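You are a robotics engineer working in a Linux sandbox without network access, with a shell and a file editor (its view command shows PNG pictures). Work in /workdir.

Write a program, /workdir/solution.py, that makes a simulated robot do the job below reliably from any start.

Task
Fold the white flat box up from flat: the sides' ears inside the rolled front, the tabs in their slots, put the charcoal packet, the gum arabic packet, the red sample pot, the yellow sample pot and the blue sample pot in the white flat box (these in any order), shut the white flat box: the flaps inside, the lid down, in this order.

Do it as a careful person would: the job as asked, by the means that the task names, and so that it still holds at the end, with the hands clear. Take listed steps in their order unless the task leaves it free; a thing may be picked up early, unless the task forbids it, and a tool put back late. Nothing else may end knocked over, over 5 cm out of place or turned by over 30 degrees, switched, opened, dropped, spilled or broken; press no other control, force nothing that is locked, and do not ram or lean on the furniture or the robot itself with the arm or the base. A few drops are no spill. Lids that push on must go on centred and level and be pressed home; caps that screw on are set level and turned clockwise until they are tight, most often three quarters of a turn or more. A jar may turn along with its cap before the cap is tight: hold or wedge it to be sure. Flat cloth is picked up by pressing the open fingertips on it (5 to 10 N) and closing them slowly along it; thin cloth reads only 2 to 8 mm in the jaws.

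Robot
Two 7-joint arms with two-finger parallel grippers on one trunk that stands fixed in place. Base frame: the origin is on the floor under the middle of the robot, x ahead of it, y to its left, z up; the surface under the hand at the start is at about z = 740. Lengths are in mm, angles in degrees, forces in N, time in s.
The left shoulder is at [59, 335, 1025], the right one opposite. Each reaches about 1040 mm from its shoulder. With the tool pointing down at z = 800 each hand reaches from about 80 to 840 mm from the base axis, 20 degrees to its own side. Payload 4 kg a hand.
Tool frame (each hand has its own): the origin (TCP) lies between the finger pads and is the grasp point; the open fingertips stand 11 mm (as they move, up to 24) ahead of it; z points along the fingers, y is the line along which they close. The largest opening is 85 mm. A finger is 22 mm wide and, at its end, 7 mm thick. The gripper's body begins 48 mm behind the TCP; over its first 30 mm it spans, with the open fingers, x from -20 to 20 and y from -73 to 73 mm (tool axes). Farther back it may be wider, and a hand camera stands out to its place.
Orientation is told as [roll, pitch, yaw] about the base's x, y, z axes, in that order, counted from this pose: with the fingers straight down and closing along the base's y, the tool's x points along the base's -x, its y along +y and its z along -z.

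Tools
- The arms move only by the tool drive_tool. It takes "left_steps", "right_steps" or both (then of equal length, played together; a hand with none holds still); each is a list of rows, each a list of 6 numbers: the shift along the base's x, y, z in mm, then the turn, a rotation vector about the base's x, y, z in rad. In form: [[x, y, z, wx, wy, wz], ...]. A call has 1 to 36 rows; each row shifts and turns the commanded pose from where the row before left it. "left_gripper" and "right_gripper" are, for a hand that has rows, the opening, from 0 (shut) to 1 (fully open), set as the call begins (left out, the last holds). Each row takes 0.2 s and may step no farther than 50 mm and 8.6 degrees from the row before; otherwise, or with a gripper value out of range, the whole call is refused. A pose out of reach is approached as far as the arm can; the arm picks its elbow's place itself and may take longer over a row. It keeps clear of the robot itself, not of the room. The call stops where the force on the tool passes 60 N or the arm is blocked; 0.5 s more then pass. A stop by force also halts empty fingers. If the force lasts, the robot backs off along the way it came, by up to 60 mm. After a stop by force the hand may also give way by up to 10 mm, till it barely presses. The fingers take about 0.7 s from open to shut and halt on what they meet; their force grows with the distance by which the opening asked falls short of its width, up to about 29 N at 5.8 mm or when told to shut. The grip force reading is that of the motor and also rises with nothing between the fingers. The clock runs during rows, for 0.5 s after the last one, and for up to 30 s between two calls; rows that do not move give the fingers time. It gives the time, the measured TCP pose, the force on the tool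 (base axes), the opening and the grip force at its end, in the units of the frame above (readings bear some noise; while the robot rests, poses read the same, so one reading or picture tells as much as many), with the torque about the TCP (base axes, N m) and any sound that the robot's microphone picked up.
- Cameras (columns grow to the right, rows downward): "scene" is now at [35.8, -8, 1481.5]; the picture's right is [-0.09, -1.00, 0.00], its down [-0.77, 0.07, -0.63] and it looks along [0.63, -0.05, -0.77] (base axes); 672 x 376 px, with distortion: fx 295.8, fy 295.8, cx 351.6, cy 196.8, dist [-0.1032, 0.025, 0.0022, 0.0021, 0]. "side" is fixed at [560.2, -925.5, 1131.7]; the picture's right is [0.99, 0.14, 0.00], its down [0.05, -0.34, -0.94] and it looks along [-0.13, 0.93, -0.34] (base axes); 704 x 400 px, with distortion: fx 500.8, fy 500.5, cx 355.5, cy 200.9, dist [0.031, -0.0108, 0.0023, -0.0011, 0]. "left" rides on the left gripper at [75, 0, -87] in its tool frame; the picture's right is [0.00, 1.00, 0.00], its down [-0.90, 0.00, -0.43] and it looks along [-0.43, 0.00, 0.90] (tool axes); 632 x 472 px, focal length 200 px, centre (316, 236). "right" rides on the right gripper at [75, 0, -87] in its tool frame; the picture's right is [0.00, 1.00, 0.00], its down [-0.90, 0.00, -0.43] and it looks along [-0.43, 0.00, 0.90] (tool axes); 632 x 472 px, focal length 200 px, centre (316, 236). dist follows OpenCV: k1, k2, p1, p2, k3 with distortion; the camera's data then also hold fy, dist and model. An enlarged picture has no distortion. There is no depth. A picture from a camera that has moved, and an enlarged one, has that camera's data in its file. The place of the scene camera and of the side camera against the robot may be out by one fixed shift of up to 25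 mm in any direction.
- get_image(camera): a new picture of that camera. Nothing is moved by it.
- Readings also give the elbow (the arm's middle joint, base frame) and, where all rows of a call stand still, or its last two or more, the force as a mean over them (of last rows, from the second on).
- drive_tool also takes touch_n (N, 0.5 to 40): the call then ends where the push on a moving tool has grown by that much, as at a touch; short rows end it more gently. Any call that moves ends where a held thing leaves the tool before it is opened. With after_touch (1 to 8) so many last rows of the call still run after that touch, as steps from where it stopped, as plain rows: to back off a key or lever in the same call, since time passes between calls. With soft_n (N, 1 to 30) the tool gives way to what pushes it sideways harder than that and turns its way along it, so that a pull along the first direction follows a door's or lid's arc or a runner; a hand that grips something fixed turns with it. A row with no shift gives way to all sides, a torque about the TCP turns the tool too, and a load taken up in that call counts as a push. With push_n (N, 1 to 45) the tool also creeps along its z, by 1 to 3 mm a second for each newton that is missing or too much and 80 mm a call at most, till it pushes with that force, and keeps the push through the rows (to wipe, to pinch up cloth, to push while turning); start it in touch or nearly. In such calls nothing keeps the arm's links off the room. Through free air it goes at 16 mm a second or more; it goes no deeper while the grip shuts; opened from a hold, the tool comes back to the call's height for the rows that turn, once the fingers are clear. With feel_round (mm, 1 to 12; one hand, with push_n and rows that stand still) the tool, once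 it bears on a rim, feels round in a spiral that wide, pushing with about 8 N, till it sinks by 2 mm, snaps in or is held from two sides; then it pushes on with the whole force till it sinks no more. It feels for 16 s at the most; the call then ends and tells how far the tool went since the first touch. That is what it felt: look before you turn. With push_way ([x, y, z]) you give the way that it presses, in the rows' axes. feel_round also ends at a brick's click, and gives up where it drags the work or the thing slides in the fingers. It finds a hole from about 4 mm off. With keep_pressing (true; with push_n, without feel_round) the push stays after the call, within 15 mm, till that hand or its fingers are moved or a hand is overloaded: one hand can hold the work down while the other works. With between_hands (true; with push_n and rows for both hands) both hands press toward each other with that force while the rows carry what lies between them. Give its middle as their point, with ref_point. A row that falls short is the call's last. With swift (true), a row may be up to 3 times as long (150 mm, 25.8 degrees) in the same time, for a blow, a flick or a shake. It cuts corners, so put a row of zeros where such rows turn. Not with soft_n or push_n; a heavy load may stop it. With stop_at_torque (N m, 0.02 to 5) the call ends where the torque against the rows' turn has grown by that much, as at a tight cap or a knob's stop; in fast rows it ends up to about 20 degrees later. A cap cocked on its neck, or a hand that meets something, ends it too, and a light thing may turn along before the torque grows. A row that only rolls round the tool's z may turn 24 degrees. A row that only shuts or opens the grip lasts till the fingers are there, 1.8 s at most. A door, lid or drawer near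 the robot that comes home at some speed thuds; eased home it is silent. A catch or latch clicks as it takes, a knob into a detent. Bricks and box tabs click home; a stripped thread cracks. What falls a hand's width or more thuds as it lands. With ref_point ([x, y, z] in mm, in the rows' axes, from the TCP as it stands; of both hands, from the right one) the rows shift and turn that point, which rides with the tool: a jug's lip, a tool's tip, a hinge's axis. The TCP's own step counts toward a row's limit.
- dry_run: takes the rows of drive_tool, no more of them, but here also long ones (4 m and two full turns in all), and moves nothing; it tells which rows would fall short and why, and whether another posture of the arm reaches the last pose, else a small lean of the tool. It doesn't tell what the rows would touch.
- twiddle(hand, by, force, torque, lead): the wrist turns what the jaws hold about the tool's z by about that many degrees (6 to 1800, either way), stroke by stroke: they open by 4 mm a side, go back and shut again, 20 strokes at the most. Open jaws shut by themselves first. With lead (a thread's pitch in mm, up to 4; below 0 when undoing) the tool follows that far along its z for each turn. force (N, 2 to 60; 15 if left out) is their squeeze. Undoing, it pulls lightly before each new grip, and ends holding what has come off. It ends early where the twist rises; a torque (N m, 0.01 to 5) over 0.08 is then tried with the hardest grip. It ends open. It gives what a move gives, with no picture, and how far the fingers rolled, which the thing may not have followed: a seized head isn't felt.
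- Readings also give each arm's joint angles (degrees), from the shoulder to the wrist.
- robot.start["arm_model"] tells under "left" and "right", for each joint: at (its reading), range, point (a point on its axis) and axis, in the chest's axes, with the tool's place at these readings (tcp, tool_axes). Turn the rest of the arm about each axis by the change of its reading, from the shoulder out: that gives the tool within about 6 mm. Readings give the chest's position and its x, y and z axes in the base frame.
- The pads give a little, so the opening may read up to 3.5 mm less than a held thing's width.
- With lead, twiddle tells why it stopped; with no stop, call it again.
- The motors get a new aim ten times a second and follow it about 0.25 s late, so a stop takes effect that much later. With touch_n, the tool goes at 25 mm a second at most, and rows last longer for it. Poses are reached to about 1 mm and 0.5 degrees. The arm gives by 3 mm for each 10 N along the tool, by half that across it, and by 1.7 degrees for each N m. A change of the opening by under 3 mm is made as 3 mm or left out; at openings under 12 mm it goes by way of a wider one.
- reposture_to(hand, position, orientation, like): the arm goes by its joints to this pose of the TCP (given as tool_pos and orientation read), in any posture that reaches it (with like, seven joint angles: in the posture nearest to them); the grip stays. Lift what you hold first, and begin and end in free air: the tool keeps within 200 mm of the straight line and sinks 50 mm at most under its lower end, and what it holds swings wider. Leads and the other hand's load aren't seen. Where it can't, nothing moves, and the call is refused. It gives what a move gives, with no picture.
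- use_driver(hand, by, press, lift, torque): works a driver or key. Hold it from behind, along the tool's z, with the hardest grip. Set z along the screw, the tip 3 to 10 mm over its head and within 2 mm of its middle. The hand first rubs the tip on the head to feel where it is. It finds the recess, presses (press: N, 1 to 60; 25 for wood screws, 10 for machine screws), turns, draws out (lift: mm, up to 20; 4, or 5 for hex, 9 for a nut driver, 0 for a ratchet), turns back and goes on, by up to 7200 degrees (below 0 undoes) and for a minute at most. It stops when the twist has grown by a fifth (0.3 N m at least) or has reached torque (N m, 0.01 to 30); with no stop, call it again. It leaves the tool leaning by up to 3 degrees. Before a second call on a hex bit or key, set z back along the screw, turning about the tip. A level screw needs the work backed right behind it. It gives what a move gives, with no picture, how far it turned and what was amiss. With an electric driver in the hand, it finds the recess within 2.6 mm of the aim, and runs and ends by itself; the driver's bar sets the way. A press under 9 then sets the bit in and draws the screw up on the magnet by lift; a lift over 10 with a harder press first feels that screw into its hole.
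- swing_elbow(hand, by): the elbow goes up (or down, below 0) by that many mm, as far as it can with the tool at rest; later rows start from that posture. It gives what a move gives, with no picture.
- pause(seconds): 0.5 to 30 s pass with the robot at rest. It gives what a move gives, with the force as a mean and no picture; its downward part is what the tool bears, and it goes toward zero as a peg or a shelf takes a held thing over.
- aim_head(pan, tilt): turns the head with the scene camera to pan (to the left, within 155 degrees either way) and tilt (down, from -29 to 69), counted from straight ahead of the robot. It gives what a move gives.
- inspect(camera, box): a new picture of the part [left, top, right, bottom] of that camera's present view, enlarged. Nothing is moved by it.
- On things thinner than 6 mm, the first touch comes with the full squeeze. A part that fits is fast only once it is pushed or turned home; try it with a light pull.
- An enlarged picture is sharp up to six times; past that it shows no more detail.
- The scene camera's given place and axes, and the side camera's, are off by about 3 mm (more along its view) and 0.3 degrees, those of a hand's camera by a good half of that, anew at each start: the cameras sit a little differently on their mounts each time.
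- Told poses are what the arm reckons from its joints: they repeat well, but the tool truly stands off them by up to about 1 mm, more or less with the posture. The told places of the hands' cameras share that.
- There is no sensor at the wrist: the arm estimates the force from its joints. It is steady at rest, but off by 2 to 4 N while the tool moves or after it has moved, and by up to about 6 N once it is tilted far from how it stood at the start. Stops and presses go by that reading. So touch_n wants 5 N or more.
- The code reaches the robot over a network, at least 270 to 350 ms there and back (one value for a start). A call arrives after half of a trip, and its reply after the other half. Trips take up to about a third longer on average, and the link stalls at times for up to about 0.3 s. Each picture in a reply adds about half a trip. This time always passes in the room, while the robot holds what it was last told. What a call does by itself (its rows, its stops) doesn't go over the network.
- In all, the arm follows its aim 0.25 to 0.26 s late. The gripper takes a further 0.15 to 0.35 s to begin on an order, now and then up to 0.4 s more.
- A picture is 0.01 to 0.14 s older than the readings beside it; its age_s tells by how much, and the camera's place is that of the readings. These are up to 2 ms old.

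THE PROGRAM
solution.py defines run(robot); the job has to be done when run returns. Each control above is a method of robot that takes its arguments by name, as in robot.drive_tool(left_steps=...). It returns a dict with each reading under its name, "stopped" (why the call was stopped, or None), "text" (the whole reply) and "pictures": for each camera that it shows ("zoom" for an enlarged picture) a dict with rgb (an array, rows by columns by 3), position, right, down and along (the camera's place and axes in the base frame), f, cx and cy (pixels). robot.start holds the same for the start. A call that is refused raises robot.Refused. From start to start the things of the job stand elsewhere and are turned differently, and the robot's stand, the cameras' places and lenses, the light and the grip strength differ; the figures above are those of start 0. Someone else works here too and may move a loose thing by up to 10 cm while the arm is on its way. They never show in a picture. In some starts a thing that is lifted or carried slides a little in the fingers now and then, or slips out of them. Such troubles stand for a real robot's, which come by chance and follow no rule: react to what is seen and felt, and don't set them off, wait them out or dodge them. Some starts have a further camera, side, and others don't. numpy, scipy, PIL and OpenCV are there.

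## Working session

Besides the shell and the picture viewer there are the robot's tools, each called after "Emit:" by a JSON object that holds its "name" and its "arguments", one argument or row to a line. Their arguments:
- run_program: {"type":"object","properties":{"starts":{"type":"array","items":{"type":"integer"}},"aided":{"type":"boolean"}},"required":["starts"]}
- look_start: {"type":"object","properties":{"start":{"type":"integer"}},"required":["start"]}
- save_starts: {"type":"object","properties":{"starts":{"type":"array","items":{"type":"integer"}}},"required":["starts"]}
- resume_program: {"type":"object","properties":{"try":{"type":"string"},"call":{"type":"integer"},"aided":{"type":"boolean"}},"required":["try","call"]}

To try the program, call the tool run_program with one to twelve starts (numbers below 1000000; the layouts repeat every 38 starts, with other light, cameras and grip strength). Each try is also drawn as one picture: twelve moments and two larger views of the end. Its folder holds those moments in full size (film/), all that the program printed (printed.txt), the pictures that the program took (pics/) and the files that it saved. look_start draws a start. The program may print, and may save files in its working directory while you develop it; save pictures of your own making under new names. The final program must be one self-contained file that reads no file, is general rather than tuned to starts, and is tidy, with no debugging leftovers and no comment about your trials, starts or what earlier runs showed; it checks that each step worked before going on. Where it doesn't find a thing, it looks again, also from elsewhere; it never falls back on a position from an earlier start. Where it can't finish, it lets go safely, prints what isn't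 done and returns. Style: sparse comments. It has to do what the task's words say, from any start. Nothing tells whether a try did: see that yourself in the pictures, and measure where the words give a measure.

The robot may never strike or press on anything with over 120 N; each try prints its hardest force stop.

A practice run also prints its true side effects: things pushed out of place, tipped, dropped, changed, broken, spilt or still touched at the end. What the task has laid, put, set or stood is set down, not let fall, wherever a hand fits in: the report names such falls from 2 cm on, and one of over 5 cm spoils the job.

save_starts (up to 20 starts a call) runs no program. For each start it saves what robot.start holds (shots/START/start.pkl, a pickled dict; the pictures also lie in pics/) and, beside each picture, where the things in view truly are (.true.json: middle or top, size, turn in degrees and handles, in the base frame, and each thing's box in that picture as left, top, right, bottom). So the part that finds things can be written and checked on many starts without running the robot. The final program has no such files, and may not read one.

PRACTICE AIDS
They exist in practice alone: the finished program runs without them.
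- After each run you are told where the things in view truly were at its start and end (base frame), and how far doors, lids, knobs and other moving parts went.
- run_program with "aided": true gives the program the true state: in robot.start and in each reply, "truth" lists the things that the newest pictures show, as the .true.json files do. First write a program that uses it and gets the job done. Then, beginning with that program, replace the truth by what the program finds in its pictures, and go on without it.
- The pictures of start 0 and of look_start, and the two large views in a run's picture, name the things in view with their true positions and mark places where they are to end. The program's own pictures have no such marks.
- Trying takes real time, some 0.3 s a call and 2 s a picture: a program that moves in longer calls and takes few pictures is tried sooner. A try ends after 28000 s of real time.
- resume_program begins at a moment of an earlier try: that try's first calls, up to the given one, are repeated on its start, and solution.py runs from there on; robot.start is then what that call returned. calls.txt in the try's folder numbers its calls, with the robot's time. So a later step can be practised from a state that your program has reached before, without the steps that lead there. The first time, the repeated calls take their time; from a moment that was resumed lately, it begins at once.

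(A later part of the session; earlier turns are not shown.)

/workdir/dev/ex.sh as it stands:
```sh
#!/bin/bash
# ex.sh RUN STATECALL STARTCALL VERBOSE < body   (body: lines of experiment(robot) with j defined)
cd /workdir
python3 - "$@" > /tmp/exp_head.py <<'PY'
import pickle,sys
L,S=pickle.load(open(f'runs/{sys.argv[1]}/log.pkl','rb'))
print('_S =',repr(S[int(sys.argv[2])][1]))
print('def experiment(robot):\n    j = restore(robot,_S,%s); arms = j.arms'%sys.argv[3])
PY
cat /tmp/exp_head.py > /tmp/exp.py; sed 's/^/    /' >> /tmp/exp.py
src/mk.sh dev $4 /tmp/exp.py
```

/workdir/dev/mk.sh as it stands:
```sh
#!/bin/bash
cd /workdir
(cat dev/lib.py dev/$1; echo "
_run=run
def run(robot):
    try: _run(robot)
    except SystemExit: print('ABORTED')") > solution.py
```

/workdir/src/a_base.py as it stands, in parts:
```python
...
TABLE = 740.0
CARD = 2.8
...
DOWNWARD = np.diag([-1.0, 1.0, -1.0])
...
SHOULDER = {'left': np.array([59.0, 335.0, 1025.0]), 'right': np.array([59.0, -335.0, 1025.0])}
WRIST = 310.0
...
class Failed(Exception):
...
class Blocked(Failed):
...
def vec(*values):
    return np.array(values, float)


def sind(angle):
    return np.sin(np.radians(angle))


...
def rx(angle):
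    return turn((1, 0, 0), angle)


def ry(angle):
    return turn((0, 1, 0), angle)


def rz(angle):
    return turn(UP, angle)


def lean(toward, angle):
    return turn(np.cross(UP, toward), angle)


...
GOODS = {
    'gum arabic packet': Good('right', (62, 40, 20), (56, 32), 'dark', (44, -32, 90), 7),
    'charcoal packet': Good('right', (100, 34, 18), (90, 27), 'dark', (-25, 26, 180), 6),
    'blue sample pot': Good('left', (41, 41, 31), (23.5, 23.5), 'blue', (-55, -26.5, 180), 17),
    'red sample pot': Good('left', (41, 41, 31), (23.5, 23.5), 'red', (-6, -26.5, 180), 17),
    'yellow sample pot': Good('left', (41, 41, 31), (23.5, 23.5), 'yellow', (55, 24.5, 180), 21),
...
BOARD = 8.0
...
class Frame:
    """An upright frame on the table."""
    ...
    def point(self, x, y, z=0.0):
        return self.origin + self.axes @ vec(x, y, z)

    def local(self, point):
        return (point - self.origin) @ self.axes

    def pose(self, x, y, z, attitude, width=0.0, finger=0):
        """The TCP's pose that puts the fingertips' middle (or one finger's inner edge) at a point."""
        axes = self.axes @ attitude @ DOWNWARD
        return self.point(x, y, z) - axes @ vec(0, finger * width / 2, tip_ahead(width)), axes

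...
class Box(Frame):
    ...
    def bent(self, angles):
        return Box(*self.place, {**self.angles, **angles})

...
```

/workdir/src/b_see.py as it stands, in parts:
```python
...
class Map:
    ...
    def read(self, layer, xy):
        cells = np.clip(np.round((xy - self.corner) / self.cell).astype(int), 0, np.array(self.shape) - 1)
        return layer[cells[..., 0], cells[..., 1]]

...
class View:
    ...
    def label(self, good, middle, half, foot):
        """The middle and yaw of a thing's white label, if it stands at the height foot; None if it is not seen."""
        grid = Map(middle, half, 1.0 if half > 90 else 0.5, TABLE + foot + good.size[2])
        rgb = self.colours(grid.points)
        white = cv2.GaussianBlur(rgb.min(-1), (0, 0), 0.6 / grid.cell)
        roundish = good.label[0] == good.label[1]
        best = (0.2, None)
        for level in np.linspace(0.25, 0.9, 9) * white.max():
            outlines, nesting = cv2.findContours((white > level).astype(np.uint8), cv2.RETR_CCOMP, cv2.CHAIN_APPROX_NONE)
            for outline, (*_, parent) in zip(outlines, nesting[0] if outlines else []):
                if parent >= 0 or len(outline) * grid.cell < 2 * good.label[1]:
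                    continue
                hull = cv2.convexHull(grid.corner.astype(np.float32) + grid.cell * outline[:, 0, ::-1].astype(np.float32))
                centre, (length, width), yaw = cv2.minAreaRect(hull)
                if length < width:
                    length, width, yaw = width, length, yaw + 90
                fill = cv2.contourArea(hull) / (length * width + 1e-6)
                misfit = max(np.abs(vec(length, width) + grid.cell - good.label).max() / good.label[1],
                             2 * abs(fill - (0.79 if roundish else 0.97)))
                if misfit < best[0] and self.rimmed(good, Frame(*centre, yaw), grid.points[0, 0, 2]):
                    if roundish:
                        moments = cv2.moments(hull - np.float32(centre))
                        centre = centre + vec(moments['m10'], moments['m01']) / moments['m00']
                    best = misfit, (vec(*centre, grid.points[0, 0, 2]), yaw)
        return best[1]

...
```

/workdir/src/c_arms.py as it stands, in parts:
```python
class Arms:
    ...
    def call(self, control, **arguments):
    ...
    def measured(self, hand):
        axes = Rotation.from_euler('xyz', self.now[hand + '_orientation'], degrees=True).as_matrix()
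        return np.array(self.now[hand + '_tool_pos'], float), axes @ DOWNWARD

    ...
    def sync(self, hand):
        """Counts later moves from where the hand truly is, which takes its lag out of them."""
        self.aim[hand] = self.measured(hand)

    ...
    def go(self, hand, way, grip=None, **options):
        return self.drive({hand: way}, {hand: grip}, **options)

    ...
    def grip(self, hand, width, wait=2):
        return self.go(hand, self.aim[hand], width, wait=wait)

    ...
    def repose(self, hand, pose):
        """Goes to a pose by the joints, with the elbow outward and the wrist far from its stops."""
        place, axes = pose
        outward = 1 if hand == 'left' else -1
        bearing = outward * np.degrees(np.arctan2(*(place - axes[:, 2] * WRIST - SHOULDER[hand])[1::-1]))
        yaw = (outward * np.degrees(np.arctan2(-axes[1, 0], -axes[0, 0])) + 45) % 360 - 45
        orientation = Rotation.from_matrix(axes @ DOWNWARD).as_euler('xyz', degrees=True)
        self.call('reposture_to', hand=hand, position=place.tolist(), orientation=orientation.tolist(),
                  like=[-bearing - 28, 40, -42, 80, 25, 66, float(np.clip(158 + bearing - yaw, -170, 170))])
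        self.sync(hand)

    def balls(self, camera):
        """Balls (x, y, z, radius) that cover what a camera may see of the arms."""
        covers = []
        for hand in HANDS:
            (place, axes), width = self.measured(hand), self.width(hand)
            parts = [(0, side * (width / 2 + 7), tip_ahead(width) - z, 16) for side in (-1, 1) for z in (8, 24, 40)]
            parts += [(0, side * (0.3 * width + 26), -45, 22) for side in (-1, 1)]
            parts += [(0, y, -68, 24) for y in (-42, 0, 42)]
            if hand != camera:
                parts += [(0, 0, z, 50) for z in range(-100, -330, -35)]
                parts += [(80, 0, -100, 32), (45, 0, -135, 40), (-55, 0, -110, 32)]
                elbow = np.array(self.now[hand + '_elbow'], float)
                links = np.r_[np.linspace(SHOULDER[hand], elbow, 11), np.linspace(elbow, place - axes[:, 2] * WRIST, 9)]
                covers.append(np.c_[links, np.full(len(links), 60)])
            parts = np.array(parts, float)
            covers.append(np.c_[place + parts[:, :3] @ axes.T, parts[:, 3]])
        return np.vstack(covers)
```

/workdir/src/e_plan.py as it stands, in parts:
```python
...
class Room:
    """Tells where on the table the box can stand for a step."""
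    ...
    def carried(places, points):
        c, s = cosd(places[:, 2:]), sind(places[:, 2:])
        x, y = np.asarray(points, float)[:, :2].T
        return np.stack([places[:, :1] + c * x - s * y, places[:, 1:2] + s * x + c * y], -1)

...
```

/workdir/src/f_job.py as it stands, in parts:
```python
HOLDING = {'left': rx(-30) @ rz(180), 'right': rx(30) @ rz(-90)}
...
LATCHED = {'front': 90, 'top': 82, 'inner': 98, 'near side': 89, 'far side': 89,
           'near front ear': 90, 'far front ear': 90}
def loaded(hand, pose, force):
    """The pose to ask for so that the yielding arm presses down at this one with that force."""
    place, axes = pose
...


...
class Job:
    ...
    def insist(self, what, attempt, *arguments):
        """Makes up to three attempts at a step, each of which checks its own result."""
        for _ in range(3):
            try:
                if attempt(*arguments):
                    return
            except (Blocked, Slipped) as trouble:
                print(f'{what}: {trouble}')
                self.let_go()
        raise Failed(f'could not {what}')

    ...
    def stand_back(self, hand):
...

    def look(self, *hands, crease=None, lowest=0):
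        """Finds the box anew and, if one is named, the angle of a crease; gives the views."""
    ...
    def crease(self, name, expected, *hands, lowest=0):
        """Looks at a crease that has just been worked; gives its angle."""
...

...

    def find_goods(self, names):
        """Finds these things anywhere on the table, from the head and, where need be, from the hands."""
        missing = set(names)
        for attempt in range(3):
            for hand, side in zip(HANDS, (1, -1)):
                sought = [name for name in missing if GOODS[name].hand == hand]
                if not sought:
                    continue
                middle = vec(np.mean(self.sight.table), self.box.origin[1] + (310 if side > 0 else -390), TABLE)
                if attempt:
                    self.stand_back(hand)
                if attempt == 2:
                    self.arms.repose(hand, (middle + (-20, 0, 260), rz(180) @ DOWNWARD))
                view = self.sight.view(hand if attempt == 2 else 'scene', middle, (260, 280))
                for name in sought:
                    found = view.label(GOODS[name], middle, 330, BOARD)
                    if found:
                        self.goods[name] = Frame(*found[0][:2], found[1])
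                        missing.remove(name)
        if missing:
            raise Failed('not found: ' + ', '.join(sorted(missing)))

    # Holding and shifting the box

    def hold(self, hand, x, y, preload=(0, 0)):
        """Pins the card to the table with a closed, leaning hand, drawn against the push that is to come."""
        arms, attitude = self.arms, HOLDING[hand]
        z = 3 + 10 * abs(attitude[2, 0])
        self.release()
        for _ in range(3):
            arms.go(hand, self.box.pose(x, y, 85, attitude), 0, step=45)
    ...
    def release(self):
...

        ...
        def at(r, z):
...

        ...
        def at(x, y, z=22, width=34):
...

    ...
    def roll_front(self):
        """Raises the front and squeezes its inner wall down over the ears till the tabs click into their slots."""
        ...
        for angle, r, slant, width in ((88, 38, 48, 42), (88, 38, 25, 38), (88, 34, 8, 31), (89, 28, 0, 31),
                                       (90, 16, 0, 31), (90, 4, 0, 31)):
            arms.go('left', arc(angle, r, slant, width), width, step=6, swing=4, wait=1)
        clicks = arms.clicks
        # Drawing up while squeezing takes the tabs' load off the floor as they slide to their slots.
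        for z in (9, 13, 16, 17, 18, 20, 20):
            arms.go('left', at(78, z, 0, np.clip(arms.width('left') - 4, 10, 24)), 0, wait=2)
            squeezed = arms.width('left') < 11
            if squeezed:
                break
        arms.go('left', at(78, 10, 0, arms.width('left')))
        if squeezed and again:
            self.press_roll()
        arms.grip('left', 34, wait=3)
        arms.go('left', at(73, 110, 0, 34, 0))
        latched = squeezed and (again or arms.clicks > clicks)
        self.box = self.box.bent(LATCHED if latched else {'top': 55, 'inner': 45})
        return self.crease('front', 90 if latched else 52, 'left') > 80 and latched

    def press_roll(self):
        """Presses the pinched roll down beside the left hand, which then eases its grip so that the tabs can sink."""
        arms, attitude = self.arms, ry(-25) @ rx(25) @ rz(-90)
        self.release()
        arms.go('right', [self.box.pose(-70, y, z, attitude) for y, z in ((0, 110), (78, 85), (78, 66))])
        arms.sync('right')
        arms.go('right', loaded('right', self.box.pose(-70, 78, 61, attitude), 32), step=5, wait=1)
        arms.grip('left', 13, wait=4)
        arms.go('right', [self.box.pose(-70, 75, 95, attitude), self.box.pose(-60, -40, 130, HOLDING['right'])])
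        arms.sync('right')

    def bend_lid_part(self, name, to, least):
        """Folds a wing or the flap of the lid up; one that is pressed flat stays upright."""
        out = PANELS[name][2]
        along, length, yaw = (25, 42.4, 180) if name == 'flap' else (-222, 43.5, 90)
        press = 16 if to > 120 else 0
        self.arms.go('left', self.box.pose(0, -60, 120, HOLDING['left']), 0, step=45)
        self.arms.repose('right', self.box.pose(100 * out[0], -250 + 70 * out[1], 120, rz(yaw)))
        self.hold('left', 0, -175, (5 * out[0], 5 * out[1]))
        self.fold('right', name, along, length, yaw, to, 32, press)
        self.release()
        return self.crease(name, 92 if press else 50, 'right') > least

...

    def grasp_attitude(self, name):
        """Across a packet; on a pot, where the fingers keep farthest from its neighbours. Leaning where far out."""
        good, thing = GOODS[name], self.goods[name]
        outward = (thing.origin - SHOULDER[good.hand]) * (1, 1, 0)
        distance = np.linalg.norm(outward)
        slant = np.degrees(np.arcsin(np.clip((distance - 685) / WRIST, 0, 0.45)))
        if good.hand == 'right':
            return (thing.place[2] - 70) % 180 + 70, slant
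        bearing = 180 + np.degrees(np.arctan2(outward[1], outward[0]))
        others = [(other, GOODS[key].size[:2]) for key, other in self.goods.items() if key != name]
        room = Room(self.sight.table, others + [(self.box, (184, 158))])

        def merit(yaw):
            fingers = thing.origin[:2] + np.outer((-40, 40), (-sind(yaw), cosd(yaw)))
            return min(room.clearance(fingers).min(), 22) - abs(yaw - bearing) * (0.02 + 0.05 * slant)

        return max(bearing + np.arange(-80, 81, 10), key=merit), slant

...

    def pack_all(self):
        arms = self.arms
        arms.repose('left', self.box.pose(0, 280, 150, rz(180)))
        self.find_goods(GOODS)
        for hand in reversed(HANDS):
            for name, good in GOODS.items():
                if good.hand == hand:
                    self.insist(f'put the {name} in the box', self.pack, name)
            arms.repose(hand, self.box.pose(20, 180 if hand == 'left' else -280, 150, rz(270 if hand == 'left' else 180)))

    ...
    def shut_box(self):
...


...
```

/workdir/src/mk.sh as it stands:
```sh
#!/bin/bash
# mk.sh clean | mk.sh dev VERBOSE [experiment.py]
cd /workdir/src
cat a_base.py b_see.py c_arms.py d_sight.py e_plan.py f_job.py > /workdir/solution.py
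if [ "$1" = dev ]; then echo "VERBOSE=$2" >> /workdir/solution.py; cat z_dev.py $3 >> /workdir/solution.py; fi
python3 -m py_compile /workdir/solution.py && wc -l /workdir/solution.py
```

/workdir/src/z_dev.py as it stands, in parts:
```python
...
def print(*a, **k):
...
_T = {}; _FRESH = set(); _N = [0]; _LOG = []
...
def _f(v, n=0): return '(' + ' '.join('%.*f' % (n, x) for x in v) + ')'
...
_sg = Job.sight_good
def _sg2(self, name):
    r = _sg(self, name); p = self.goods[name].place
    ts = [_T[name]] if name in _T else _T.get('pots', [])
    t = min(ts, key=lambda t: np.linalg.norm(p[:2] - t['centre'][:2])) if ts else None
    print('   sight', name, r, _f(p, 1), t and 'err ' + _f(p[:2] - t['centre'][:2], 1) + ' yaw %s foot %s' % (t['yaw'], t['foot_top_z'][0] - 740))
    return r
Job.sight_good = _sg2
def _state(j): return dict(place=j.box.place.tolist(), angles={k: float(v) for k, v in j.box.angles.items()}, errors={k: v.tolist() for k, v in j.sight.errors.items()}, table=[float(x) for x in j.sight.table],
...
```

```bash
cd /workdir; python3 - <<'EOF'
import re
p='src/f_job.py'; s=open(p).read()
old=s[s.index("        arms.go('right', loaded('right', self.box.pose(-70, 78, 61, attitude), 32)"):s.index("        arms.go('right', [self.box.pose(-70, 75, 95, attitude)")]
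new='''        arms.go('right', loaded('right', self.box.pose(-70, 78, 61, attitude), 36), step=5)
        arms.go('right', arms.aim['right'], wait=4, push_n=42, push_way=[0, 0, -1], keep_pressing=True)
        for width in (13, 0):
            arms.grip('left', width, wait=4)
        arms.sync('right')
'''
s=s.replace(old,new); open(p,'w').write(s)
EOF
dev/ex.sh 048_start3 100 120 2 <<'EOF'
j.box=j.box.bent({'front':47,'top':55,'inner':45}); print(j.roll_front())
EOF
```

```text
1432 /workdir/solution.py
```

Emit:
{"name": "resume_program", "arguments": {
  "try": "runs/049_start3",
  "call": 120,
  "aided": true
}}

```text
start 3: the program ran to its end; ended at 283 s after 22 calls; force stops 0; side effects: none; picture: runs/055_start3/film.png
truly, at the start (base frame, mm): white flat box middle [593.0, 87.0, 741.0], turned -154.0 degrees; charcoal packet middle [620.0, -310.0, 757.0], turned -89.0 degrees; white flat box inside top [593.0, 85.0, 743.0], turned -154.0 degrees; gum arabic packet middle [515.0, -312.0, 758.0], turned -89.0 degrees; sample pot middle [667.0, 434.0, 763.0], turned -76.0 degrees; sample pot middle [589.0, 414.0, 763.0], turned -76.0 degrees; sample pot middle [511.0, 395.0, 763.0], turned -76.0 degrees; white flat box right back ear middle [534.0, -54.0, 741.0], turned to 0.0 degrees (shut 90.0, open 0.0); white flat box right lid wing middle [587.0, -141.0, 741.0], turned to 0.0 degrees (shut 90.0, open 0.0); white flat box back wall middle [637.0, -5.0, 741.0], turned to -0.0 degrees (shut 90.0, open 0.0); white flat box right side middle [489.0, 37.0, 741.0], turned to 0.0 degrees (shut 90.0, open 0.0); white flat box lid middle [679.0, -93.0, 741.0], turned to 0.0 degrees (shut 90.0, open 0.0); white flat box lid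 flap middle [719.0, -176.0, 741.0], turned to 0.0 degrees (shut 90.0, open 0.0); goods board middle [565.0, -311.0, 744.0], turned -89.0 degrees; white flat box inner wall middle [523.0, 231.0, 741.0], turned to -0.0 degrees (shut 90.0, open 0.0); white flat box right front ear middle [445.0, 130.0, 741.0], turned to -0.0 degrees (shut 90.0, open 0.0)
truly, at the end (base frame, mm): white flat box middle [586.0, 85.0, 741.0], turned -154.0 degrees; charcoal packet middle [620.0, -310.0, 757.0], turned -89.0 degrees; white flat box inside top [586.0, 83.0, 743.0], turned -154.0 degrees; gum arabic packet middle [515.0, -312.0, 758.0], turned -89.0 degrees; sample pot middle [667.0, 434.0, 763.0], turned -76.0 degrees; sample pot middle [589.0, 414.0, 763.0], turned -76.0 degrees; sample pot middle [511.0, 395.0, 763.0], turned -76.0 degrees; white flat box wall top middle [553.0, 151.0, 792.0], turned to 92.9 degrees (shut 90.0, open 0.0); white flat box front wall middle [552.0, 154.0, 767.0], turned to 89.5 degrees (shut 90.0, open 0.0); white flat box inner wall middle [555.0, 147.0, 767.0], turned to 86.3 degrees (shut 90.0, open 0.0); white flat box right back ear middle [535.0, -49.0, 767.0], turned to -33.3 degrees (shut 90.0, open 0.0); white flat box right side middle [506.0, 45.0, 767.0], turned to 89.8 degrees (shut 90.0, open 0.0); white flat box right front ear middle [500.0, 124.0, 767.0], turned to 89.6 degrees (shut 90.0, open 0.0); white flat box left front ear middle [607.0, 177.0, 767.0], turned to 89.6 degrees (shut 90.0, open 0.0); white flat box back wall middle [631.0, -7.0, 741.0], turned to -0.0 degrees (shut 90.0, open 0.0); white flat box left side middle [666.0, 124.0, 767.0], turned to 89.8 degrees (shut 90.0, open 0.0)
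truly, parts that move: white flat box right back ear turns from 90 (shut) to 0 (open) degrees: 0 at the start, -33.4 to 0 on the way, -33.3 at the end; white flat box right lid wing turns from 90 (shut) to 0 (open) degrees: 0 at the start, 0 to 0 on the way, 0 at the end; white flat box back wall turns from 90 (shut) to 0 (open) degrees: -0 at the start, -1 to 0.4 on the way, -0 at the end; white flat box right side turns from 90 (shut) to 0 (open) degrees: 0 at the start, 0 to 89.8 on the way, 89.8 at the end; white flat box lid turns from 90 (shut) to 0 (open) degrees: 0 at the start, 0 to 0 on the way, 0 at the end; white flat box lid flap turns from 90 (shut) to 0 (open) degrees: 0 at the start, 0 to 0 on the way, 0 at the end; white flat box inner wall turns from 90 (shut) to 0 (open) degrees: -0 at the start, -0 to 124.4 on the way, 86.3 at the end; white flat box right front ear turns from 90 (shut) to 0 (open) degrees: -0 at the start, -0 to 92.8 on the way, 89.6 at the end
     #121 l e(0 -0 0) F(-1 0 -2) w84.8 front=52 top=29 inner=71 Ns=82 Nfe=85 Nbe=-33 Fs=83 Ffe=86
     #122 l e(-1 2 1) F(-3 -2 -1) w85.3 front=87 top=29 inner=71 Ns=82 Nfe=89 Nbe=-33 Fs=82 Ffe=89
     #123 l e(-1 1 1) F(0 -2 -1) w42.4 front=88 top=28 inner=70 Ns=82 Nfe=89 Nbe=-33 Fs=82 Ffe=89
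     #124 l e(-1 1 1) F(-2 -2 -1) w38.9 front=88 top=28 inner=70 Ns=82 Nfe=90 Nbe=-33 Fs=82 Ffe=90
     #125 l e(1 0 5) F(-3 0 5) w31.6 front=91 top=29 inner=88 Ns=82 Nfe=93 Nbe=-33 Fs=82 Ffe=93
     #126 l e(0 1 10) F(-5 5 13) w32.7 front=91 top=29 inner=96 Ns=83 Nfe=92 Nbe=-33 Fs=83 Ffe=92
     #127 l e(2 2 11) F(-3 5 14) w32.4 front=91 top=34 inner=103 Ns=84 Nfe=92 Nbe=-33 Fs=84 Ffe=92
     #128 l e(2 3 10) F(-2 8 14) w32.4 front=90 top=41 inner=108 Ns=86 Nfe=92 Nbe=-33 Fs=86 Ffe=92
     #129 l e(-2 6 1) F(-6 11 5) w10.0 front=91 top=54 inner=124 Ns=87 Nfe=90 Nbe=-33 Fs=87 Ffe=90
     #130 l e(1 1 -0) F(3 -2 -3) w9.2 front=90 top=58 inner=122 Ns=88 Nfe=90 Nbe=-33 Fs=88 Ffe=90
     #131 r e(-7 -4 -26) F(0 2 0) w0.0 front=90 top=59 inner=121 Ns=88 Nfe=90 Nbe=-33 Fs=88 Ffe=90
     #132 r e(-0 0 -1) F(-1 2 0) w0.0 front=90 top=59 inner=120 Ns=88 Nfe=90 Nbe=-33 Fs=88 Ffe=90
     #133 r e(4 4 17) F(0 4 24) w0.0 front=90 top=59 inner=120 Ns=88 Nfe=90 Nbe=-33 Fs=88 Ffe=90
     #134 r e(-0 0 -0) F(-5 -2 42) w0.0 front=90 top=60 inner=119 back=-1 Ns=88 Nfe=90 Nbe=-33 Fs=88 Ffe=90
   ! 135 heard: click, click
     #135 l e(-0 1 1) F(0 -0 -1) w12.7 front=90 top=94 inner=86 back=-1 Ns=90 Nfe=90 Nbe=-33 Fs=90 Ffe=90
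     #136 l e(-1 1 0) F(-1 -0 -1) w9.2 front=90 top=94 inner=86 Ns=90 Nfe=90 Nbe=-33 Fs=90 Ffe=90
     #137 r e(-4 -4 -27) F(1 3 0) w0.0 front=90 top=94 inner=86 Ns=90 Nfe=90 Nbe=-33 Fs=90 Ffe=90
     #138 l e(-1 1 0) F(0 -2 1) w34.0 front=90 top=93 inner=86 Ns=90 Nfe=90 Nbe=-33 Fs=90 Ffe=90
     #139 l e(-1 1 1) F(0 -1 -1) w34.0 front=90 top=93 inner=86 Ns=90 Nfe=90 Nbe=-33 Fs=90 Ffe=90
   look 142 (584.8 86.1 26.5) err (-1.2 1.1 0.5) share 0.84 0.2s
   look 142 (585.0 86.0 26.5) err (-1.0 1.0 0.5) share 0.79 0.1s
   front 89 (true 90)
True
```

```bash
cd /workdir; grep -h -B3 -A1 "heard" runs/04[4-8]*/dev.txt | cut -c1-150 | head -80
```

```text
     #123 l e(2 3 5) F(-0 4 6) w31.4 front=90 top=99 inner=53 Ns=91 Nfe=92 Nbe=-34 Fs=91 Ffe=92
     #124 l e(2 8 2) F(-1 10 5) w9.2 front=90 top=71 inner=110 Ns=88 Nfe=90 Nbe=-34 Fs=88 Ffe=90
     #125 l e(2 1 1) F(3 3 3) w9.2 front=90 top=71 inner=109 Ns=88 Nfe=90 Nbe=-34 Fs=88 Ffe=90
   ! 126 heard: click, click
     #126 l e(0 -0 -0) F(-1 0 -0) w34.0 front=90 top=81 inner=98 Ns=89 Nfe=90 Nbe=-34 Fs=89 Ffe=90
--
     #125 l e(1 5 2) F(1 11 7) w14.9 front=90 top=71 inner=102 Ns=88 Nfe=90 Nbe=-34 Fs=88 Ffe=90
     #126 l e(1 1 -2) F(4 1 -4) w9.3 front=90 top=70 inner=110 Ns=88 Nfe=90 Nbe=-34 Fs=88 Ffe=90
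     #127 l e(1 0 1) F(3 1 1) w9.3 front=90 top=70 inner=110 Ns=88 Nfe=90 Nbe=-34 Fs=88 Ffe=90
   ! 128 heard: click, click
     #128 l e(-0 0 -0) F(-1 1 0) w34.4 front=90 top=80 inner=99 Ns=89 Nfe=90 Nbe=-34 Fs=89 Ffe=90
--
     #125 l e(-0 1 -1) F(-2 3 1) w22.4 front=89 top=87 inner=77 Ns=89 Nfe=90 Fs=89 Ffe=90 Fbe=-31
     #126 l e(0 4 -3) F(-1 6 -1) w9.2 front=90 top=71 inner=109 Ns=88 Nfe=90 Fs=88 Ffe=90 Fbe=-31
     #127 l e(0 -1 -0) F(-2 1 5) w9.2 front=90 top=72 inner=108 Ns=88 Nfe=90 Fs=88 Ffe=90 Fbe=-31
   ! 128 heard: click, click
     #128 l e(0 -1 -0) F(1 -0 1) w34.3 front=90 top=81 inner=98 Ns=89 Nfe=90 Fs=89 Ffe=90 Fbe=-31
--
     #124 l e(2 2 4) F(0 3 8) w31.2 front=90 top=98 inner=54 Ns=90 Nfe=91 Nbe=-32 Fs=90 Ffe=91
     #125 l e(1 7 2) F(0 8 3) w9.1 front=90 top=72 inner=108 Ns=88 Nfe=90 Nbe=-32 Fs=88 Ffe=90
     #126 l e(2 -0 1) F(3 0 2) w9.1 front=90 top=72 inner=108 Ns=88 Nfe=90 Nbe=-32 Fs=88 Ffe=90
   ! 127 heard: click, click
     #127 l e(0 -1 0) F(2 0 1) w34.0 front=90 top=80 inner=99 Ns=89 Nfe=90 Nbe=-32 Fs=89 Ffe=90
```

```bash
cd /workdir; cp -r src /tmp/src_bak1; python3 - <<'EOF'
p='src/f_job.py'; s=open(p).read()

# latch
old=s[s.index("        if squeezed and again:\n"):s.index("    def bend_lid_part")]
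new='''        if squeezed:
            arms.grip('left', 14, wait=3)
            if arms.clicks < clicks + 2:
                self.press_roll()
        arms.grip('left', 34, wait=3)
        arms.go('left', at(73, 110, 0, 34, 0))
        self.box = self.box.bent(LATCHED if squeezed else {'top': 55, 'inner': 45})
        if self.crease('front', 90 if squeezed else 52, 'left') > 80:
            return squeezed and (again or arms.clicks >= clicks + 2)
        self.box = self.box.bent({'top': 55, 'inner': 45})
        return False

    def press_roll(self):
        """Presses the pinched roll down beside the left hand, which then eases its grip so that the tabs can sink."""
        arms, attitude = self.arms, ry(-25) @ rx(25) @ rz(-90)
        arms.grip('left', 0, wait=3)
        self.release()
        arms.go('right', [self.box.pose(-70, y, z, attitude) for y, z in ((0, 110), (78, 85), (78, 66))])
        arms.sync('right')
        arms.go('right', loaded('right', self.box.pose(-70, 78, 61, attitude), 36), step=5)
        arms.go('right', arms.aim['right'], wait=4, push_n=42, push_way=[0, 0, -1], keep_pressing=True)
        for width in (13, 0):
            arms.grip('left', width, wait=4)
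        arms.sync('right')
        arms.go('right', [self.box.pose(-70, 75, 95, attitude), self.box.pose(-60, -40, 130, HOLDING['right'])])
        arms.sync('right')

'''
s=s.replace(old,new)

# finding goods
old=s[s.index("    def find_goods(self, names):"):s.index("    # Holding and shifting the box")]
new='''    def find_goods(self, names):
        """Finds these things anywhere on the table, from the head and, where need be, from the hands."""
        missing = set(names)
        for attempt in range(3):
            for hand, y in (('left', 310), ('right', -390), ('left', 0), ('right', 0)):
                sought = [name for name in missing if GOODS[name].hand == hand]
                if not sought:
                    continue
                middle = vec(np.mean(self.sight.table) if y else self.box.origin[0], self.box.origin[1] + y, TABLE)
                if attempt:
                    self.stand_back(hand)
                if attempt == 2:
                    self.arms.repose(hand, (middle + (-60, 0, 240), rz(180) @ DOWNWARD))
                view = self.sight.view(hand if attempt == 2 else 'scene', middle, (260, 280))
                for name in sought:
                    found = view.label(GOODS[name], middle, 330, BOARD)
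                    if found:
                        self.goods[name] = found
                        missing.remove(name)
                if attempt == 2:
                    self.stand_back(hand)
        if missing:
            raise Failed('not found: ' + ', '.join(sorted(missing)))

'''
s=s.replace(old,new)

# packing
old=s[s.index("    def grasp_attitude(self, name):"):s.index("    def pack_all(self):")]
new='''    def in_box(self, name):
        return (np.abs(self.box.local(self.goods[name].origin)[:2]) < (89, 76)).all()

    def grasp(self, name):
        """The hand's attitude and opening: across a packet; on a pot, where there is most room; leaning if far out."""
        good, thing = GOODS[name], self.goods[name]
        opening = good.size[1] + (7 if self.in_box(name) else 22)
        outward = (thing.origin - SHOULDER[good.hand]) * (1, 1, 0)
        distance = np.linalg.norm(outward)
        slant = np.degrees(np.arcsin(np.clip((distance - 685) / WRIST, 0, 0.45)))
        bearing = 180 + np.degrees(np.arctan2(outward[1], outward[0]))
        walls = [(Frame(*self.box.point(x, y)[:2], self.box.place[2]), size) for x, y, size in
                 ((-89, 0, (3, 153)), (89, 0, (3, 153)), (0, 73, (178, 10)), (0, -74, (178, 6)))]
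        room = Room(self.sight.table, walls + [(other, GOODS[key].size[:2]) for key, other in self.goods.items() if key != name])

        def merit(yaw):
            corners = [(x, side * (opening / 2 + y)) for x in (-11, 11) for y in (0, 16) for side in (-1, 1)]
            clearance = room.clearance(room.carried(vec(*thing.place[:2], yaw)[None], corners)).min()
            return min(clearance, 12) - abs(yaw - bearing) * (0.02 + 0.05 * slant)

        if good.hand == 'right':
            yaw = (thing.place[2] - 70) % 180 + 70
        else:
            yaw = max(bearing + np.arange(-80, 81, 5), key=merit)
        return lean(-outward / distance, slant) @ rz(yaw), opening

    def over(self, name, z, attitude):
        return Frame(*self.goods[name].place[:2], 0).pose(0, 0, z, attitude, GOODS[name].size[1])

    def sight_good(self, name, attitude, opening):
        """Finds a thing anew with the hand's camera right above it; gives how far it is from where it was thought."""
        good, before = GOODS[name], self.goods[name]
        place, axes = self.over(name, 100, attitude)
        self.arms.go(good.hand, (place - axes[:, 0] * (75, 75, 0), axes), opening, step=45, wait=1)
        found = self.sight.view(good.hand).label(good, before.origin, 80, CARD)
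        if not found:
            return np.inf
        self.goods[name] = found
        return np.linalg.norm(found.origin - before.origin)

    def footing(self, name):
        """The height of a thing's foot, from the parallax just before the grasp; None if it is no longer there."""
        good, thing = GOODS[name], self.goods[name]
        if self.in_box(name):
            return CARD
        view = self.sight.view(good.hand)
        found = view.label(good, thing.origin, 70, BOARD)
        if not found:
            return None
        slope = (found.origin - view.eye)[:2] / (TABLE + BOARD + good.size[2] - view.eye[2])
        misses = {foot: np.linalg.norm((found.origin - thing.origin)[:2] + slope * (foot - BOARD)) for foot in (0.0, BOARD)}
        foot = min(misses, key=misses.get)
        return foot if misses[foot] < 5 and (good.hand == 'left' or abs(sind(found.place[2] - thing.place[2])) < 0.1) else None

    def pick(self, name):
        """Grips a thing; gives the hand's attitude, or None if the thing was not got."""
        arms, good = self.arms, GOODS[name]
        hand, width = good.hand, good.size[1]
        for _ in range(5):
            shift = self.sight_good(name, *self.grasp(name))
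            if shift == np.inf:
                self.find_goods([name])
            if shift > 20:
                continue
            attitude, opening = self.grasp(name)
            arms.go(hand, [self.over(name, z, attitude) for z in (85, 62)], opening, wait=1)
            foot = self.footing(name)
            if foot is not None:
                break
            arms.go(hand, self.over(name, 100, attitude))
        else:
            raise Failed(f'the {name} is not seen from close by')
        arms.sync(hand)
        arms.go(hand, self.over(name, foot + good.pinch, attitude), step=5, touch_n=8)
        if arms.measured(hand)[0][2] < self.over(name, foot + good.pinch + 5, attitude)[0][2]:
            arms.grip(hand, 0, wait=3)
            if abs(arms.width(hand) - width) < 3.5:
                self.carrier = hand
                return attitude
            arms.grip(hand, opening)
        arms.go(hand, self.over(name, 100, attitude))
        return None

    def pack(self, name):
        arms, good = self.arms, GOODS[name]
        hand, width, (x, y, yaw) = good.hand, good.size[1], good.slot
        self.look()
        attitude = self.pick(name)
        if attitude is None:
            return False
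        if hand == 'right' and yaw + self.box.place[2] < 70:
            yaw += 180
        held = rz(yaw) @ ry(-np.degrees(np.arcsin(attitude[2, 0])))

        def above(z):
            return self.box.pose(x, y, z + good.pinch, held, width)

        try:
            arms.go(hand, self.over(name, 76 + good.pinch, attitude), step=20, carrying=True)
            arms.go(hand, above(76), step=35, wait=1, carrying=True)
            arms.sync(hand)
            arms.go(hand, above(2), step=5, wait=1, touch_n=8, carrying=True)
            if arms.measured(hand)[0][2] > above(15)[0][2]:
                arms.go(hand, [above(76), self.over(name, 76 + good.pinch, attitude)], carrying=True)
                raise Blocked('it does not go down into its place')
        except Slipped:
            self.carrier = None
            raise
        self.carrier = None
        arms.grip(hand, width + 5)
        arms.go(hand, above(95), step=20)
        self.goods[name] = Frame(*self.box.point(x, y)[:2], self.box.place[2] + yaw)
        return self.sight_good(name, self.box.axes @ held, None) < 5

'''
s=s.replace(old,new)
s=s.replace('''        """Makes up to three attempts at a step, each of which checks its own result."""
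        for _ in range(3):''','''        """Makes up to four attempts at a step, each of which checks its own result."""
        for _ in range(4):''')
open(p,'w').write(s)

p='src/b_see.py'; s=open(p).read()
s=s.replace('''"""The middle and yaw of a thing's white label, if it stands at the height foot; None if it is not seen."""''','''"""The frame of a thing, from its white label, if it stands at the height foot; None if it is not seen."""''')
s=s.replace("best = misfit, (vec(*centre, grid.points[0, 0, 2]), yaw)","best = misfit, Frame(*centre, yaw)")
open(p,'w').write(s)

p='src/c_arms.py'; s=open(p).read()
old=s[s.index("        self.call('reposture_to'"):s.index("    def balls(self")]
new='''        try:
            self.call('reposture_to', hand=hand, position=place.tolist(), orientation=orientation.tolist(),
                      like=[-bearing - 28, 40, -42, 80, 25, 66, float(np.clip(158 + bearing - yaw, -170, 170))])
        except Blocked:
            self.go(hand, pose, step=45)
        self.sync(hand)

'''
s=s.replace(old,new)
open(p,'w').write(s)

p='src/z_dev.py'; s=open(p).read()
old=s[s.index("def _sg2(self, name):"):s.index("Job.sight_good = _sg2")]
new='''def _sg2(self, name, *a):
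    r = _sg(self, name, *a); p = self.goods[name].place
    ts = [_T[name]] if name in _T else _T.get('pots', [])
    t = min(ts, key=lambda t: np.linalg.norm(p[:2] - t['centre'][:2])) if ts else None
    print('   sight', _N[0], name, 'shift %.1f' % r, _f(p, 1), t and 'err ' + _f(p[:2] - t['centre'][:2], 1) + ' yaw %s foot %s' % (t['yaw'], t['foot_top_z'][0] - 740))
    return r
_ft = Job.footing
def _ft2(self, name):
    r = _ft(self, name); print('   footing', r, 'MOVED' if r is None else ''); return r
Job.footing = _ft2
'''
s=s.replace(old,new)
open(p,'w').write(s)
EOF
grep -n "reposture\|refused" runs/048_start29/dev.txt | head; grep -n "^\[" runs/048_start29/dev.txt | cut -c1-250 | tail -8; grep -n "^\[" runs/048_start19/dev.txt | cut -c1-100 | tail -4
```

```text
152:fold the lid's far wing up: reposture_to was refused: it found no way there; nothing moved
149:[155 t311] shift the box (537 -7 6) front=90 top=81 inner=98 Ns=89 Nfe=90 Nbe=86 Fs=89 Ffe=90 Fbe=89 j7 (-52 -139) elb (348 267 1325) (325 -318 1351)
150:[155 t311] fold the lid's far wing up (537 -7 6) front=90 top=81 inner=98 Ns=89 Nfe=90 Nbe=86 Fs=89 Ffe=90 Fbe=89 j7 (-52 -139) elb (348 267 1325) (325 -318 1351)
177:[180 t354] shift the box (538 -4 6) front=90 top=81 inner=98 Ns=89 Nfe=90 Nbe=86 Fs=89 Fw=92 Ffe=90 Fbe=89 j7 (-46 -109) elb (382 281 1291) (398 -349 1275)
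187:[189 t368] fold the lid's near wing up (553 -4 6) front=90 top=82 inner=97 Ns=89 Nfe=90 Nbe=86 Fs=89 Fw=92 Ffe=90 Fbe=89 j7 (-49 -111) elb (353 261 1319) (344 -358 1334)
208:[209 t399] shift the box (548 -2 6) front=90 top=82 inner=97 Ns=89 Nw=51 Nfe=90 Nbe=86 Fs=89 Fw=92 Ffe=90 Fbe=89 j7 (-43 -109) elb (382 277 1291) (277 -322 1385)
209:[209 t399] fold the lid's flap up (548 -2 6) front=90 top=82 inner=97 Ns=89 Nw=51 Nfe=90 Nbe=86 Fs=89 Fw=92 Ffe=90 Fbe=89 j7 (-43 -109) elb (382 277 1291) (277 -322 1385)
231:[229 t439] shift the box (548 -2 6) front=90 top=82 inner=97 flap=90 Ns=89 Nw=51 Nfe=90 Nbe=86 Fs=89 Fw=92 Ffe=90 Fbe=89 j7 (-42 -20) elb (379 271 1293) (366 -414 1301)
233:[235 t447] put the gum arabic packet in the box (548 -2 6) front=90 top=82 inner=97 flap=90 Ns=89 Nw=51 Nfe=90 Nbe=86 Fs=89 Fw=92 Ffe=90 Fbe=89 j7 (-25 -20) elb (268 366 1389) (366 -414 1301)
210:[211 t400] shift the box (556 91 17) front=90 top=83 inner=96 Ns=89 Nw=51 Nfe=90 Nbe=86 Fs=89 Fw
211:[211 t400] fold the lid's flap up (556 91 17) front=90 top=83 inner=96 Ns=89 Nw=51 Nfe=90 Nbe=86
232:[231 t442] shift the box (557 89 17) front=90 top=83 inner=96 flap=90 Ns=89 Nw=51 Nfe=90 Nbe=86 
234:[237 t452] put the gum arabic packet in the box (557 89 17) front=90 top=83 inner=96 flap=90 Ns=
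```

```bash
cd /workdir; dev/ex.sh 048_start29 235 235 1 <<'EOF'
j.pack_all(); j.shut_box(); print('ok')
EOF
```

```text
1464 /workdir/solution.py
```

Emit:
{"name": "resume_program", "arguments": {
  "try": "runs/048_start29",
  "call": 235,
  "aided": true
}}

```text
start 29: the program ran to its end; ended at 590 s after 101 calls; force stops 0; side effects: none; picture: runs/056_start29/film.png
truly, at the start (base frame, mm): white flat box middle [602.0, -37.0, 741.0], turned -151.0 degrees; charcoal packet middle [623.0, -420.0, 757.0], turned -102.0 degrees; white flat box inside top [603.0, -39.0, 743.0], turned -151.0 degrees; gum arabic packet middle [520.0, -397.0, 758.0], turned -102.0 degrees; sample pot middle [718.0, 297.0, 763.0], turned -82.0 degrees; sample pot middle [639.0, 286.0, 763.0], turned -82.0 degrees; sample pot middle [560.0, 275.0, 763.0], turned -82.0 degrees; white flat box inner wall middle [524.0, 102.0, 741.0], turned to -0.0 degrees (shut 90.0, open 0.0); white flat box wall top middle [538.0, 77.0, 741.0], turned to -0.0 degrees (shut 90.0, open 0.0); jar board middle [639.0, 286.0, 744.0], turned -82.0 degrees; white flat box front wall middle [552.0, 52.0, 741.0], turned to -0.0 degrees (shut 90.0, open 0.0); white flat box right side middle [502.0, -93.0, 741.0], turned to 0.0 degrees (shut 90.0, open 0.0); white flat box left front ear middle [651.0, 108.0, 741.0], turned to -0.0 degrees (shut 90.0, open 0.0); white flat box right back ear middle [552.0, -182.0, 741.0], turned to 0.0 degrees (shut 90.0, open 0.0); white flat box right front ear middle [452.0, -4.0, 741.0], turned to -0.0 degrees (shut 90.0, open 0.0); white flat box right lid wing middle [610.0, -265.0, 741.0], turned to 0.0 degrees (shut 90.0,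 open 0.0)
truly, at the end (base frame, mm): white flat box middle [549.0, -2.0, 741.0], turned -174.0 degrees; charcoal packet middle [623.0, -420.0, 757.0], turned -102.0 degrees; white flat box inside top [550.0, -3.0, 743.0], turned -174.0 degrees; gum arabic packet middle [597.0, -31.0, 753.0], turned -84.0 degrees; sample pot middle [718.0, 297.0, 763.0], turned -82.0 degrees; sample pot middle [639.0, 286.0, 763.0], turned -82.0 degrees; sample pot middle [560.0, 275.0, 763.0], turned -82.0 degrees; goods board middle [569.0, -408.0, 744.0], turned -102.0 degrees; white flat box lid flap middle [577.0, -271.0, 763.0], turned to 89.0 degrees (shut 90.0, open 0.0); white flat box left lid wing middle [654.0, -194.0, 761.0], turned to 91.7 degrees (shut 90.0, open 0.0); white flat box lid middle [570.0, -200.0, 742.0], turned to -0.0 degrees (shut 90.0, open 0.0); white flat box right lid wing middle [474.0, -213.0, 757.0], turned to 50.9 degrees (shut 90.0, open 0.0); jar board middle [639.0, 286.0, 744.0], turned -82.0 degrees; white flat box wall top middle [542.0, 72.0, 793.0], turned to 82.1 degrees (shut 90.0, open 0.0); white flat box front wall middle [542.0, 75.0, 767.0], turned to 89.5 degrees (shut 90.0, open 0.0); white flat box left front ear middle [602.0, 78.0, 768.0], turned to 89.6 degrees (shut 90.0, open 0.0)
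truly, parts that move: white flat box inner wall turns from 90 (shut) to 0 (open) degrees: -0 at the start, -1.5 to 109.9 on the way, 97 at the end; white flat box wall top turns from 90 (shut) to 0 (open) degrees: -0 at the start, -0.1 to 120.7 on the way, 82.1 at the end; white flat box front wall turns from 90 (shut) to 0 (open) degrees: -0 at the start, -0 to 91 on the way, 89.5 at the end; white flat box right side turns from 90 (shut) to 0 (open) degrees: 0 at the start, 0 to 155.4 on the way, 88.9 at the end; white flat box left front ear turns from 90 (shut) to 0 (open) degrees: -0 at the start, -52.4 to 159.6 on the way, 89.6 at the end; white flat box right back ear turns from 90 (shut) to 0 (open) degrees: 0 at the start, -56.5 to 158.5 on the way, 85.6 at the end; white flat box right front ear turns from 90 (shut) to 0 (open) degrees: -0 at the start, -56.5 to 157.7 on the way, 89.6 at the end; white flat box right lid wing turns from 90 (shut) to 0 (open) degrees: 0 at the start, 0 to 100.9 on the way, 50.9 at the end
   FAILED ATTEMPT 257 put the gum arabic packet in the box
put the gum arabic packet in the box: inspect was refused: the box must be [left, top, right, bottom]
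put the gum arabic packet in the box: inspect was refused: the box must be [left, top, right, bottom]
put the gum arabic packet in the box: inspect was refused: the box must be [left, top, right, bottom]
Traceback (most recent call last):
  File "solution.py", line 1457, in run
    (experiment if 'experiment' in globals() else _run)(robot)
    ~~~~~~~~~~~~~~~~~~~~~~~~~~~~~~~~~~~~~~~~~~~~~~~~~~~^^^^^^^
  File "solution.py", line 1464, in experiment
    j.pack_all(); j.shut_box(); print('ok')
    ~~~~~~~~~~^^
  File "solution.py", line 1269, in pack_all
    self.insist(f'put the {name} in the box', self.pack, name)
    ~~~~~~~~~~~^^^^^^^^^^^^^^^^^^^^^^^^^^^^^^^^^^^^^^^^^^^^^^^
  File "solution.py", line 1444, in _ins2
    return _ins(self, what, logged, *a)
  File "solution.py", line 771, in insist
    raise Failed(f'could not {what}')
<run_path>.Failed: could not put the gum arabic packet in the box
```

```bash
cd /workdir; cut -c1-150 runs/056_start29/dev.txt | head -50; ls runs/056_start29/pics | head -30
```

```text
     #241 l e(0 -0 1) F(0 3 1) w0.0 flap=89 Nw=51 Nbe=86 Fw=92 Fbe=89
[243 t454] put the gum arabic packet in the box (548 -2 6) flap=89 Nw=51 Nbe=86 Fs=89 Fw=92 Fbe=89 j7 (-25 -20) elb (269 367 1388) (366 -412 1301)
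   look 244 (547.4 -1.4 5.4) err (0.4 -0.4 -0.6) share 0.86 0.1s
     #245 r e(-1 -0 -0) F(0 1 -2) w63.2 flap=89 Nw=51 Nbe=86 Fw=92 Fbe=89
   sight 246 gum arabic packet shift 1.4 (519.6 -396.7 77.7) err (-0.4 0.3) yaw -102.0 foot 8.0
     #247 r e(-0 -1 -0) F(1 0 0) w63.2 top=82 flap=89 Nw=51 Nbe=86 Fw=92
   footing 8.0 
     #249 r e(-1 1 -0) F(-1 0 -0) w63.2 top=82 flap=89 Nw=51 Nbe=86 Fw=92
     #250 r e(-1 1 0) F(-1 0 -0) w40.0 top=82 flap=89 Nw=51 Nbe=86 Fw=92
     held 251 gum arabic packet (1.7 0.4 19.6) -102.0 w40.0
     #251 r e(-1 1 0) F(1 2 -2) w40.0 top=82 flap=89 Nw=51 Fw=92 Ffe=90
     held 252 gum arabic packet (2.3 -0.5 19.1) -84.0 w40.0
     #252 r e(-1 1 -0) F(1 -0 0) w40.0 front=90 top=82 inner=97 Ns=89 Nbe=86 Fs=89 Ffe=90 Fbe=89
     held 253 gum arabic packet (2.1 -0.1 19.4) -84.0 w40.0
     #253 r e(0 0 1) F(-1 1 2) w40.0 front=90 top=82 inner=97 Ns=89 Nbe=86 Fs=89 Ffe=90 Fbe=89
     #254 r e(0 -0 0) F(0 0 -1) w45.0 front=90 top=82 inner=97 Ns=89 Nbe=86 Fs=89 Ffe=90 Fbe=89
     #255 r e(1 -1 1) F(-2 -2 -1) w45.0 front=90 top=82 inner=97 Ns=89 Nbe=86 Fs=89 Ffe=90 Fbe=89
     #256 r e(1 -0 0) F(1 -1 -1) w45.0 front=90 top=82 inner=97 Ns=89 Nfe=90 Nbe=86 Fs=89 Ffe=90 Fbe=89
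   sight 257 gum arabic packet shift inf (594.2 -29.1 95.4) err (-2.8 1.9) yaw -84.0 foot 3.0
   FAILED ATTEMPT 257 put the gum arabic packet in the box
   look 258 (549.5 -1.2 5.6) err (0.5 0.8 -0.4) share 0.83 0.1s
     #259 r e(1 -0 1) F(0 -1 -1) w47.7 front=90 top=82 inner=97 Ns=89 Nfe=90 Nbe=86 Fs=89 Ffe=90 Fbe=89
   sight 260 gum arabic packet shift inf (594.2 -29.1 95.4) err (-2.8 1.9) yaw -84.0 foot 3.0
     #263 r e(1 -0 1) F(-2 -1 -1) w47.7 front=90 top=82 inner=97 Ns=89 Nfe=90 Nbe=86 Fs=89 Ffe=90 Fbe=89
     #266 r e(0 0 -0) F(1 -0 -1) w47.7 front=90 top=82 flap=89 Nw=51 Fw=92 Ffe=90
     #269 r e(-0 -0 0) F(1 -0 -1) w47.7 front=90 top=82 flap=89 Nw=51 Fw=92 Ffe=90
     #273 r e(-0 -1 -0) F(1 2 0) w47.7 front=90 top=82 flap=89 Nw=51 Fw=92 Ffe=90
     #275 r e(-0 -0 -0) F(0 -1 -1) w47.7 front=90 top=82 flap=89 Nw=51 Fw=92 Ffe=90
     #279 r e(0 -0 1) F(1 -0 -1) w47.7 front=90 top=82 inner=97 Ns=89 Nfe=90 Nbe=86 Fs=89 Ffe=90 Fbe=89
     #281 r e(-1 1 0) F(-1 -1 -0) w61.7 front=90 top=82 inner=97 Ns=89 Nfe=90 Nbe=86 Fs=89 Ffe=90
   sight 282 gum arabic packet shift inf (313.9 55.3 172.4) err (-283.1 86.3) yaw -84.0 foot 3.0
     #285 r e(-1 0 0) F(-2 0 -1) w61.7 front=90 top=82 inner=97 Ns=89 Nfe=90 Nbe=86 Fs=89 Ffe=90
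     #288 r e(-0 0 0) F(2 0 -1) w61.7 front=90 top=82 flap=89 Nw=51 Fw=92 Ffe=90
     #291 r e(-0 -0 -0) F(2 -0 -2) w61.7 front=90 top=82 flap=89 Nw=51 Fw=92 Ffe=90
put the gum arabic packet in the box: inspect was refused: the box must be [left, top, right, bottom]
     #294 l e(0 0 -0) F(-0 1 1) w20.1 front=90 top=82 flap=89 Nw=51 Fw=92 Ffe=90
     #295 l e(0 0 1) F(-0 1 1) w20.1 front=90 top=82 flap=89 Nw=51 Fw=92 Ffe=90
     #296 r e(0 0 0) F(1 -1 -1) w69.8 front=90 top=82 flap=89 Nw=51 Fw=92 Ffe=90
     #297 r e(-0 0 0) F(-1 -0 -1) w69.8 front=90 top=82 flap=89 Nw=51 Fw=92 Ffe=90
   look 298 (549.3 -1.2 5.6) err (0.3 0.8 -0.4) share 0.82 0.1s
     #299 r e(-1 0 1) F(-0 2 -0) w61.7 front=90 top=82 inner=97 Ns=89 Nw=51 Nfe=90 Nbe=86 Ffe=90
   sight 300 gum arabic packet shift inf (313.9 55.3 172.4) err (-283.1 86.3) yaw -84.0 foot 3.0
     #303 r e(-1 0 1) F(-0 2 -0) w61.7 front=90 top=82 inner=97 Ns=89 Nfe=90 Nbe=86 Fs=89 Ffe=90
     #306 r e(-0 0 0) F(-1 0 -1) w61.7 top=82 flap=89 Nw=51 Nbe=86 Fw=92
     #309 r e(-0 0 -0) F(-1 0 -1) w61.7 top=82 flap=89 Nw=51 Nbe=86 Fw=92
put the gum arabic packet in the box: inspect was refused: the box must be [left, top, right, bottom]
     #312 l e(-0 0 -0) F(-0 1 1) w27.9 front=90 top=82 flap=89 Nw=51 Fw=92 Ffe=90
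     #313 l e(-0 0 0) F(-1 1 0) w27.9 front=90 top=82 flap=89 Nw=51 Fw=92 Ffe=90
     #314 r e(0 0 0) F(2 0 -1) w69.8 front=90 top=82 flap=89 Nw=51 Fw=92 Ffe=90
     #315 r e(-0 -0 0) F(1 0 -2) w69.8 front=90 top=82 flap=89 Nw=51 Fw=92 Ffe=90
275_zoom.json
275_zoom.png
277_scene.json
277_scene.png
278_zoom.json
278_zoom.png
279_zoom.json
279_zoom.png
280_zoom.json
280_zoom.png
283_zoom.json
283_zoom.png
284_zoom.json
284_zoom.png
286_right.json
286_right.png
288_right.json
288_right.png
298_right.json
298_right.png
299_zoom.json
299_zoom.png
301_right.json
301_right.png
302_zoom.json
302_zoom.png
303_zoom.json
303_zoom.png
306_zoom.json
306_zoom.png
```

```bash
cd /workdir; ls runs/056_start29/pics | grep png | sort | head -80 | tr '\n' ' '; sed -n 250,262p runs/056_start29/calls.txt | cut -c1-150
```

```text
275_zoom.png 277_scene.png 278_zoom.png 279_zoom.png 280_zoom.png 283_zoom.png 284_zoom.png 286_right.png 288_right.png 298_right.png 299_zoom.png 301_right.png 302_zoom.png 303_zoom.png 306_zoom.png 309_zoom.png 314_zoom.png 320_zoom.png 324_right.png 325_zoom.png 326_zoom.png 329_zoom.png 332_zoom.png 341_zoom.png 343_right.png 344_zoom.png 345_zoom.png 348_zoom.png 351_zoom.png 360_zoom.png 362_right.png 363_zoom.png 364_zoom.png 367_zoom.png 370_zoom.png 250 468.1 s drive_tool
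251 469.9 s drive_tool
252 473.3 s drive_tool
253 477.3 s drive_tool
254 479.0 s drive_tool
255 480.8 s drive_tool
256 482.3 s drive_tool
257 482.6 s get_image
258 483.2 s inspect
259 485.2 s drive_tool
260 485.6 s get_image
261 486.1 s inspect
262 486.7 s inspect
```

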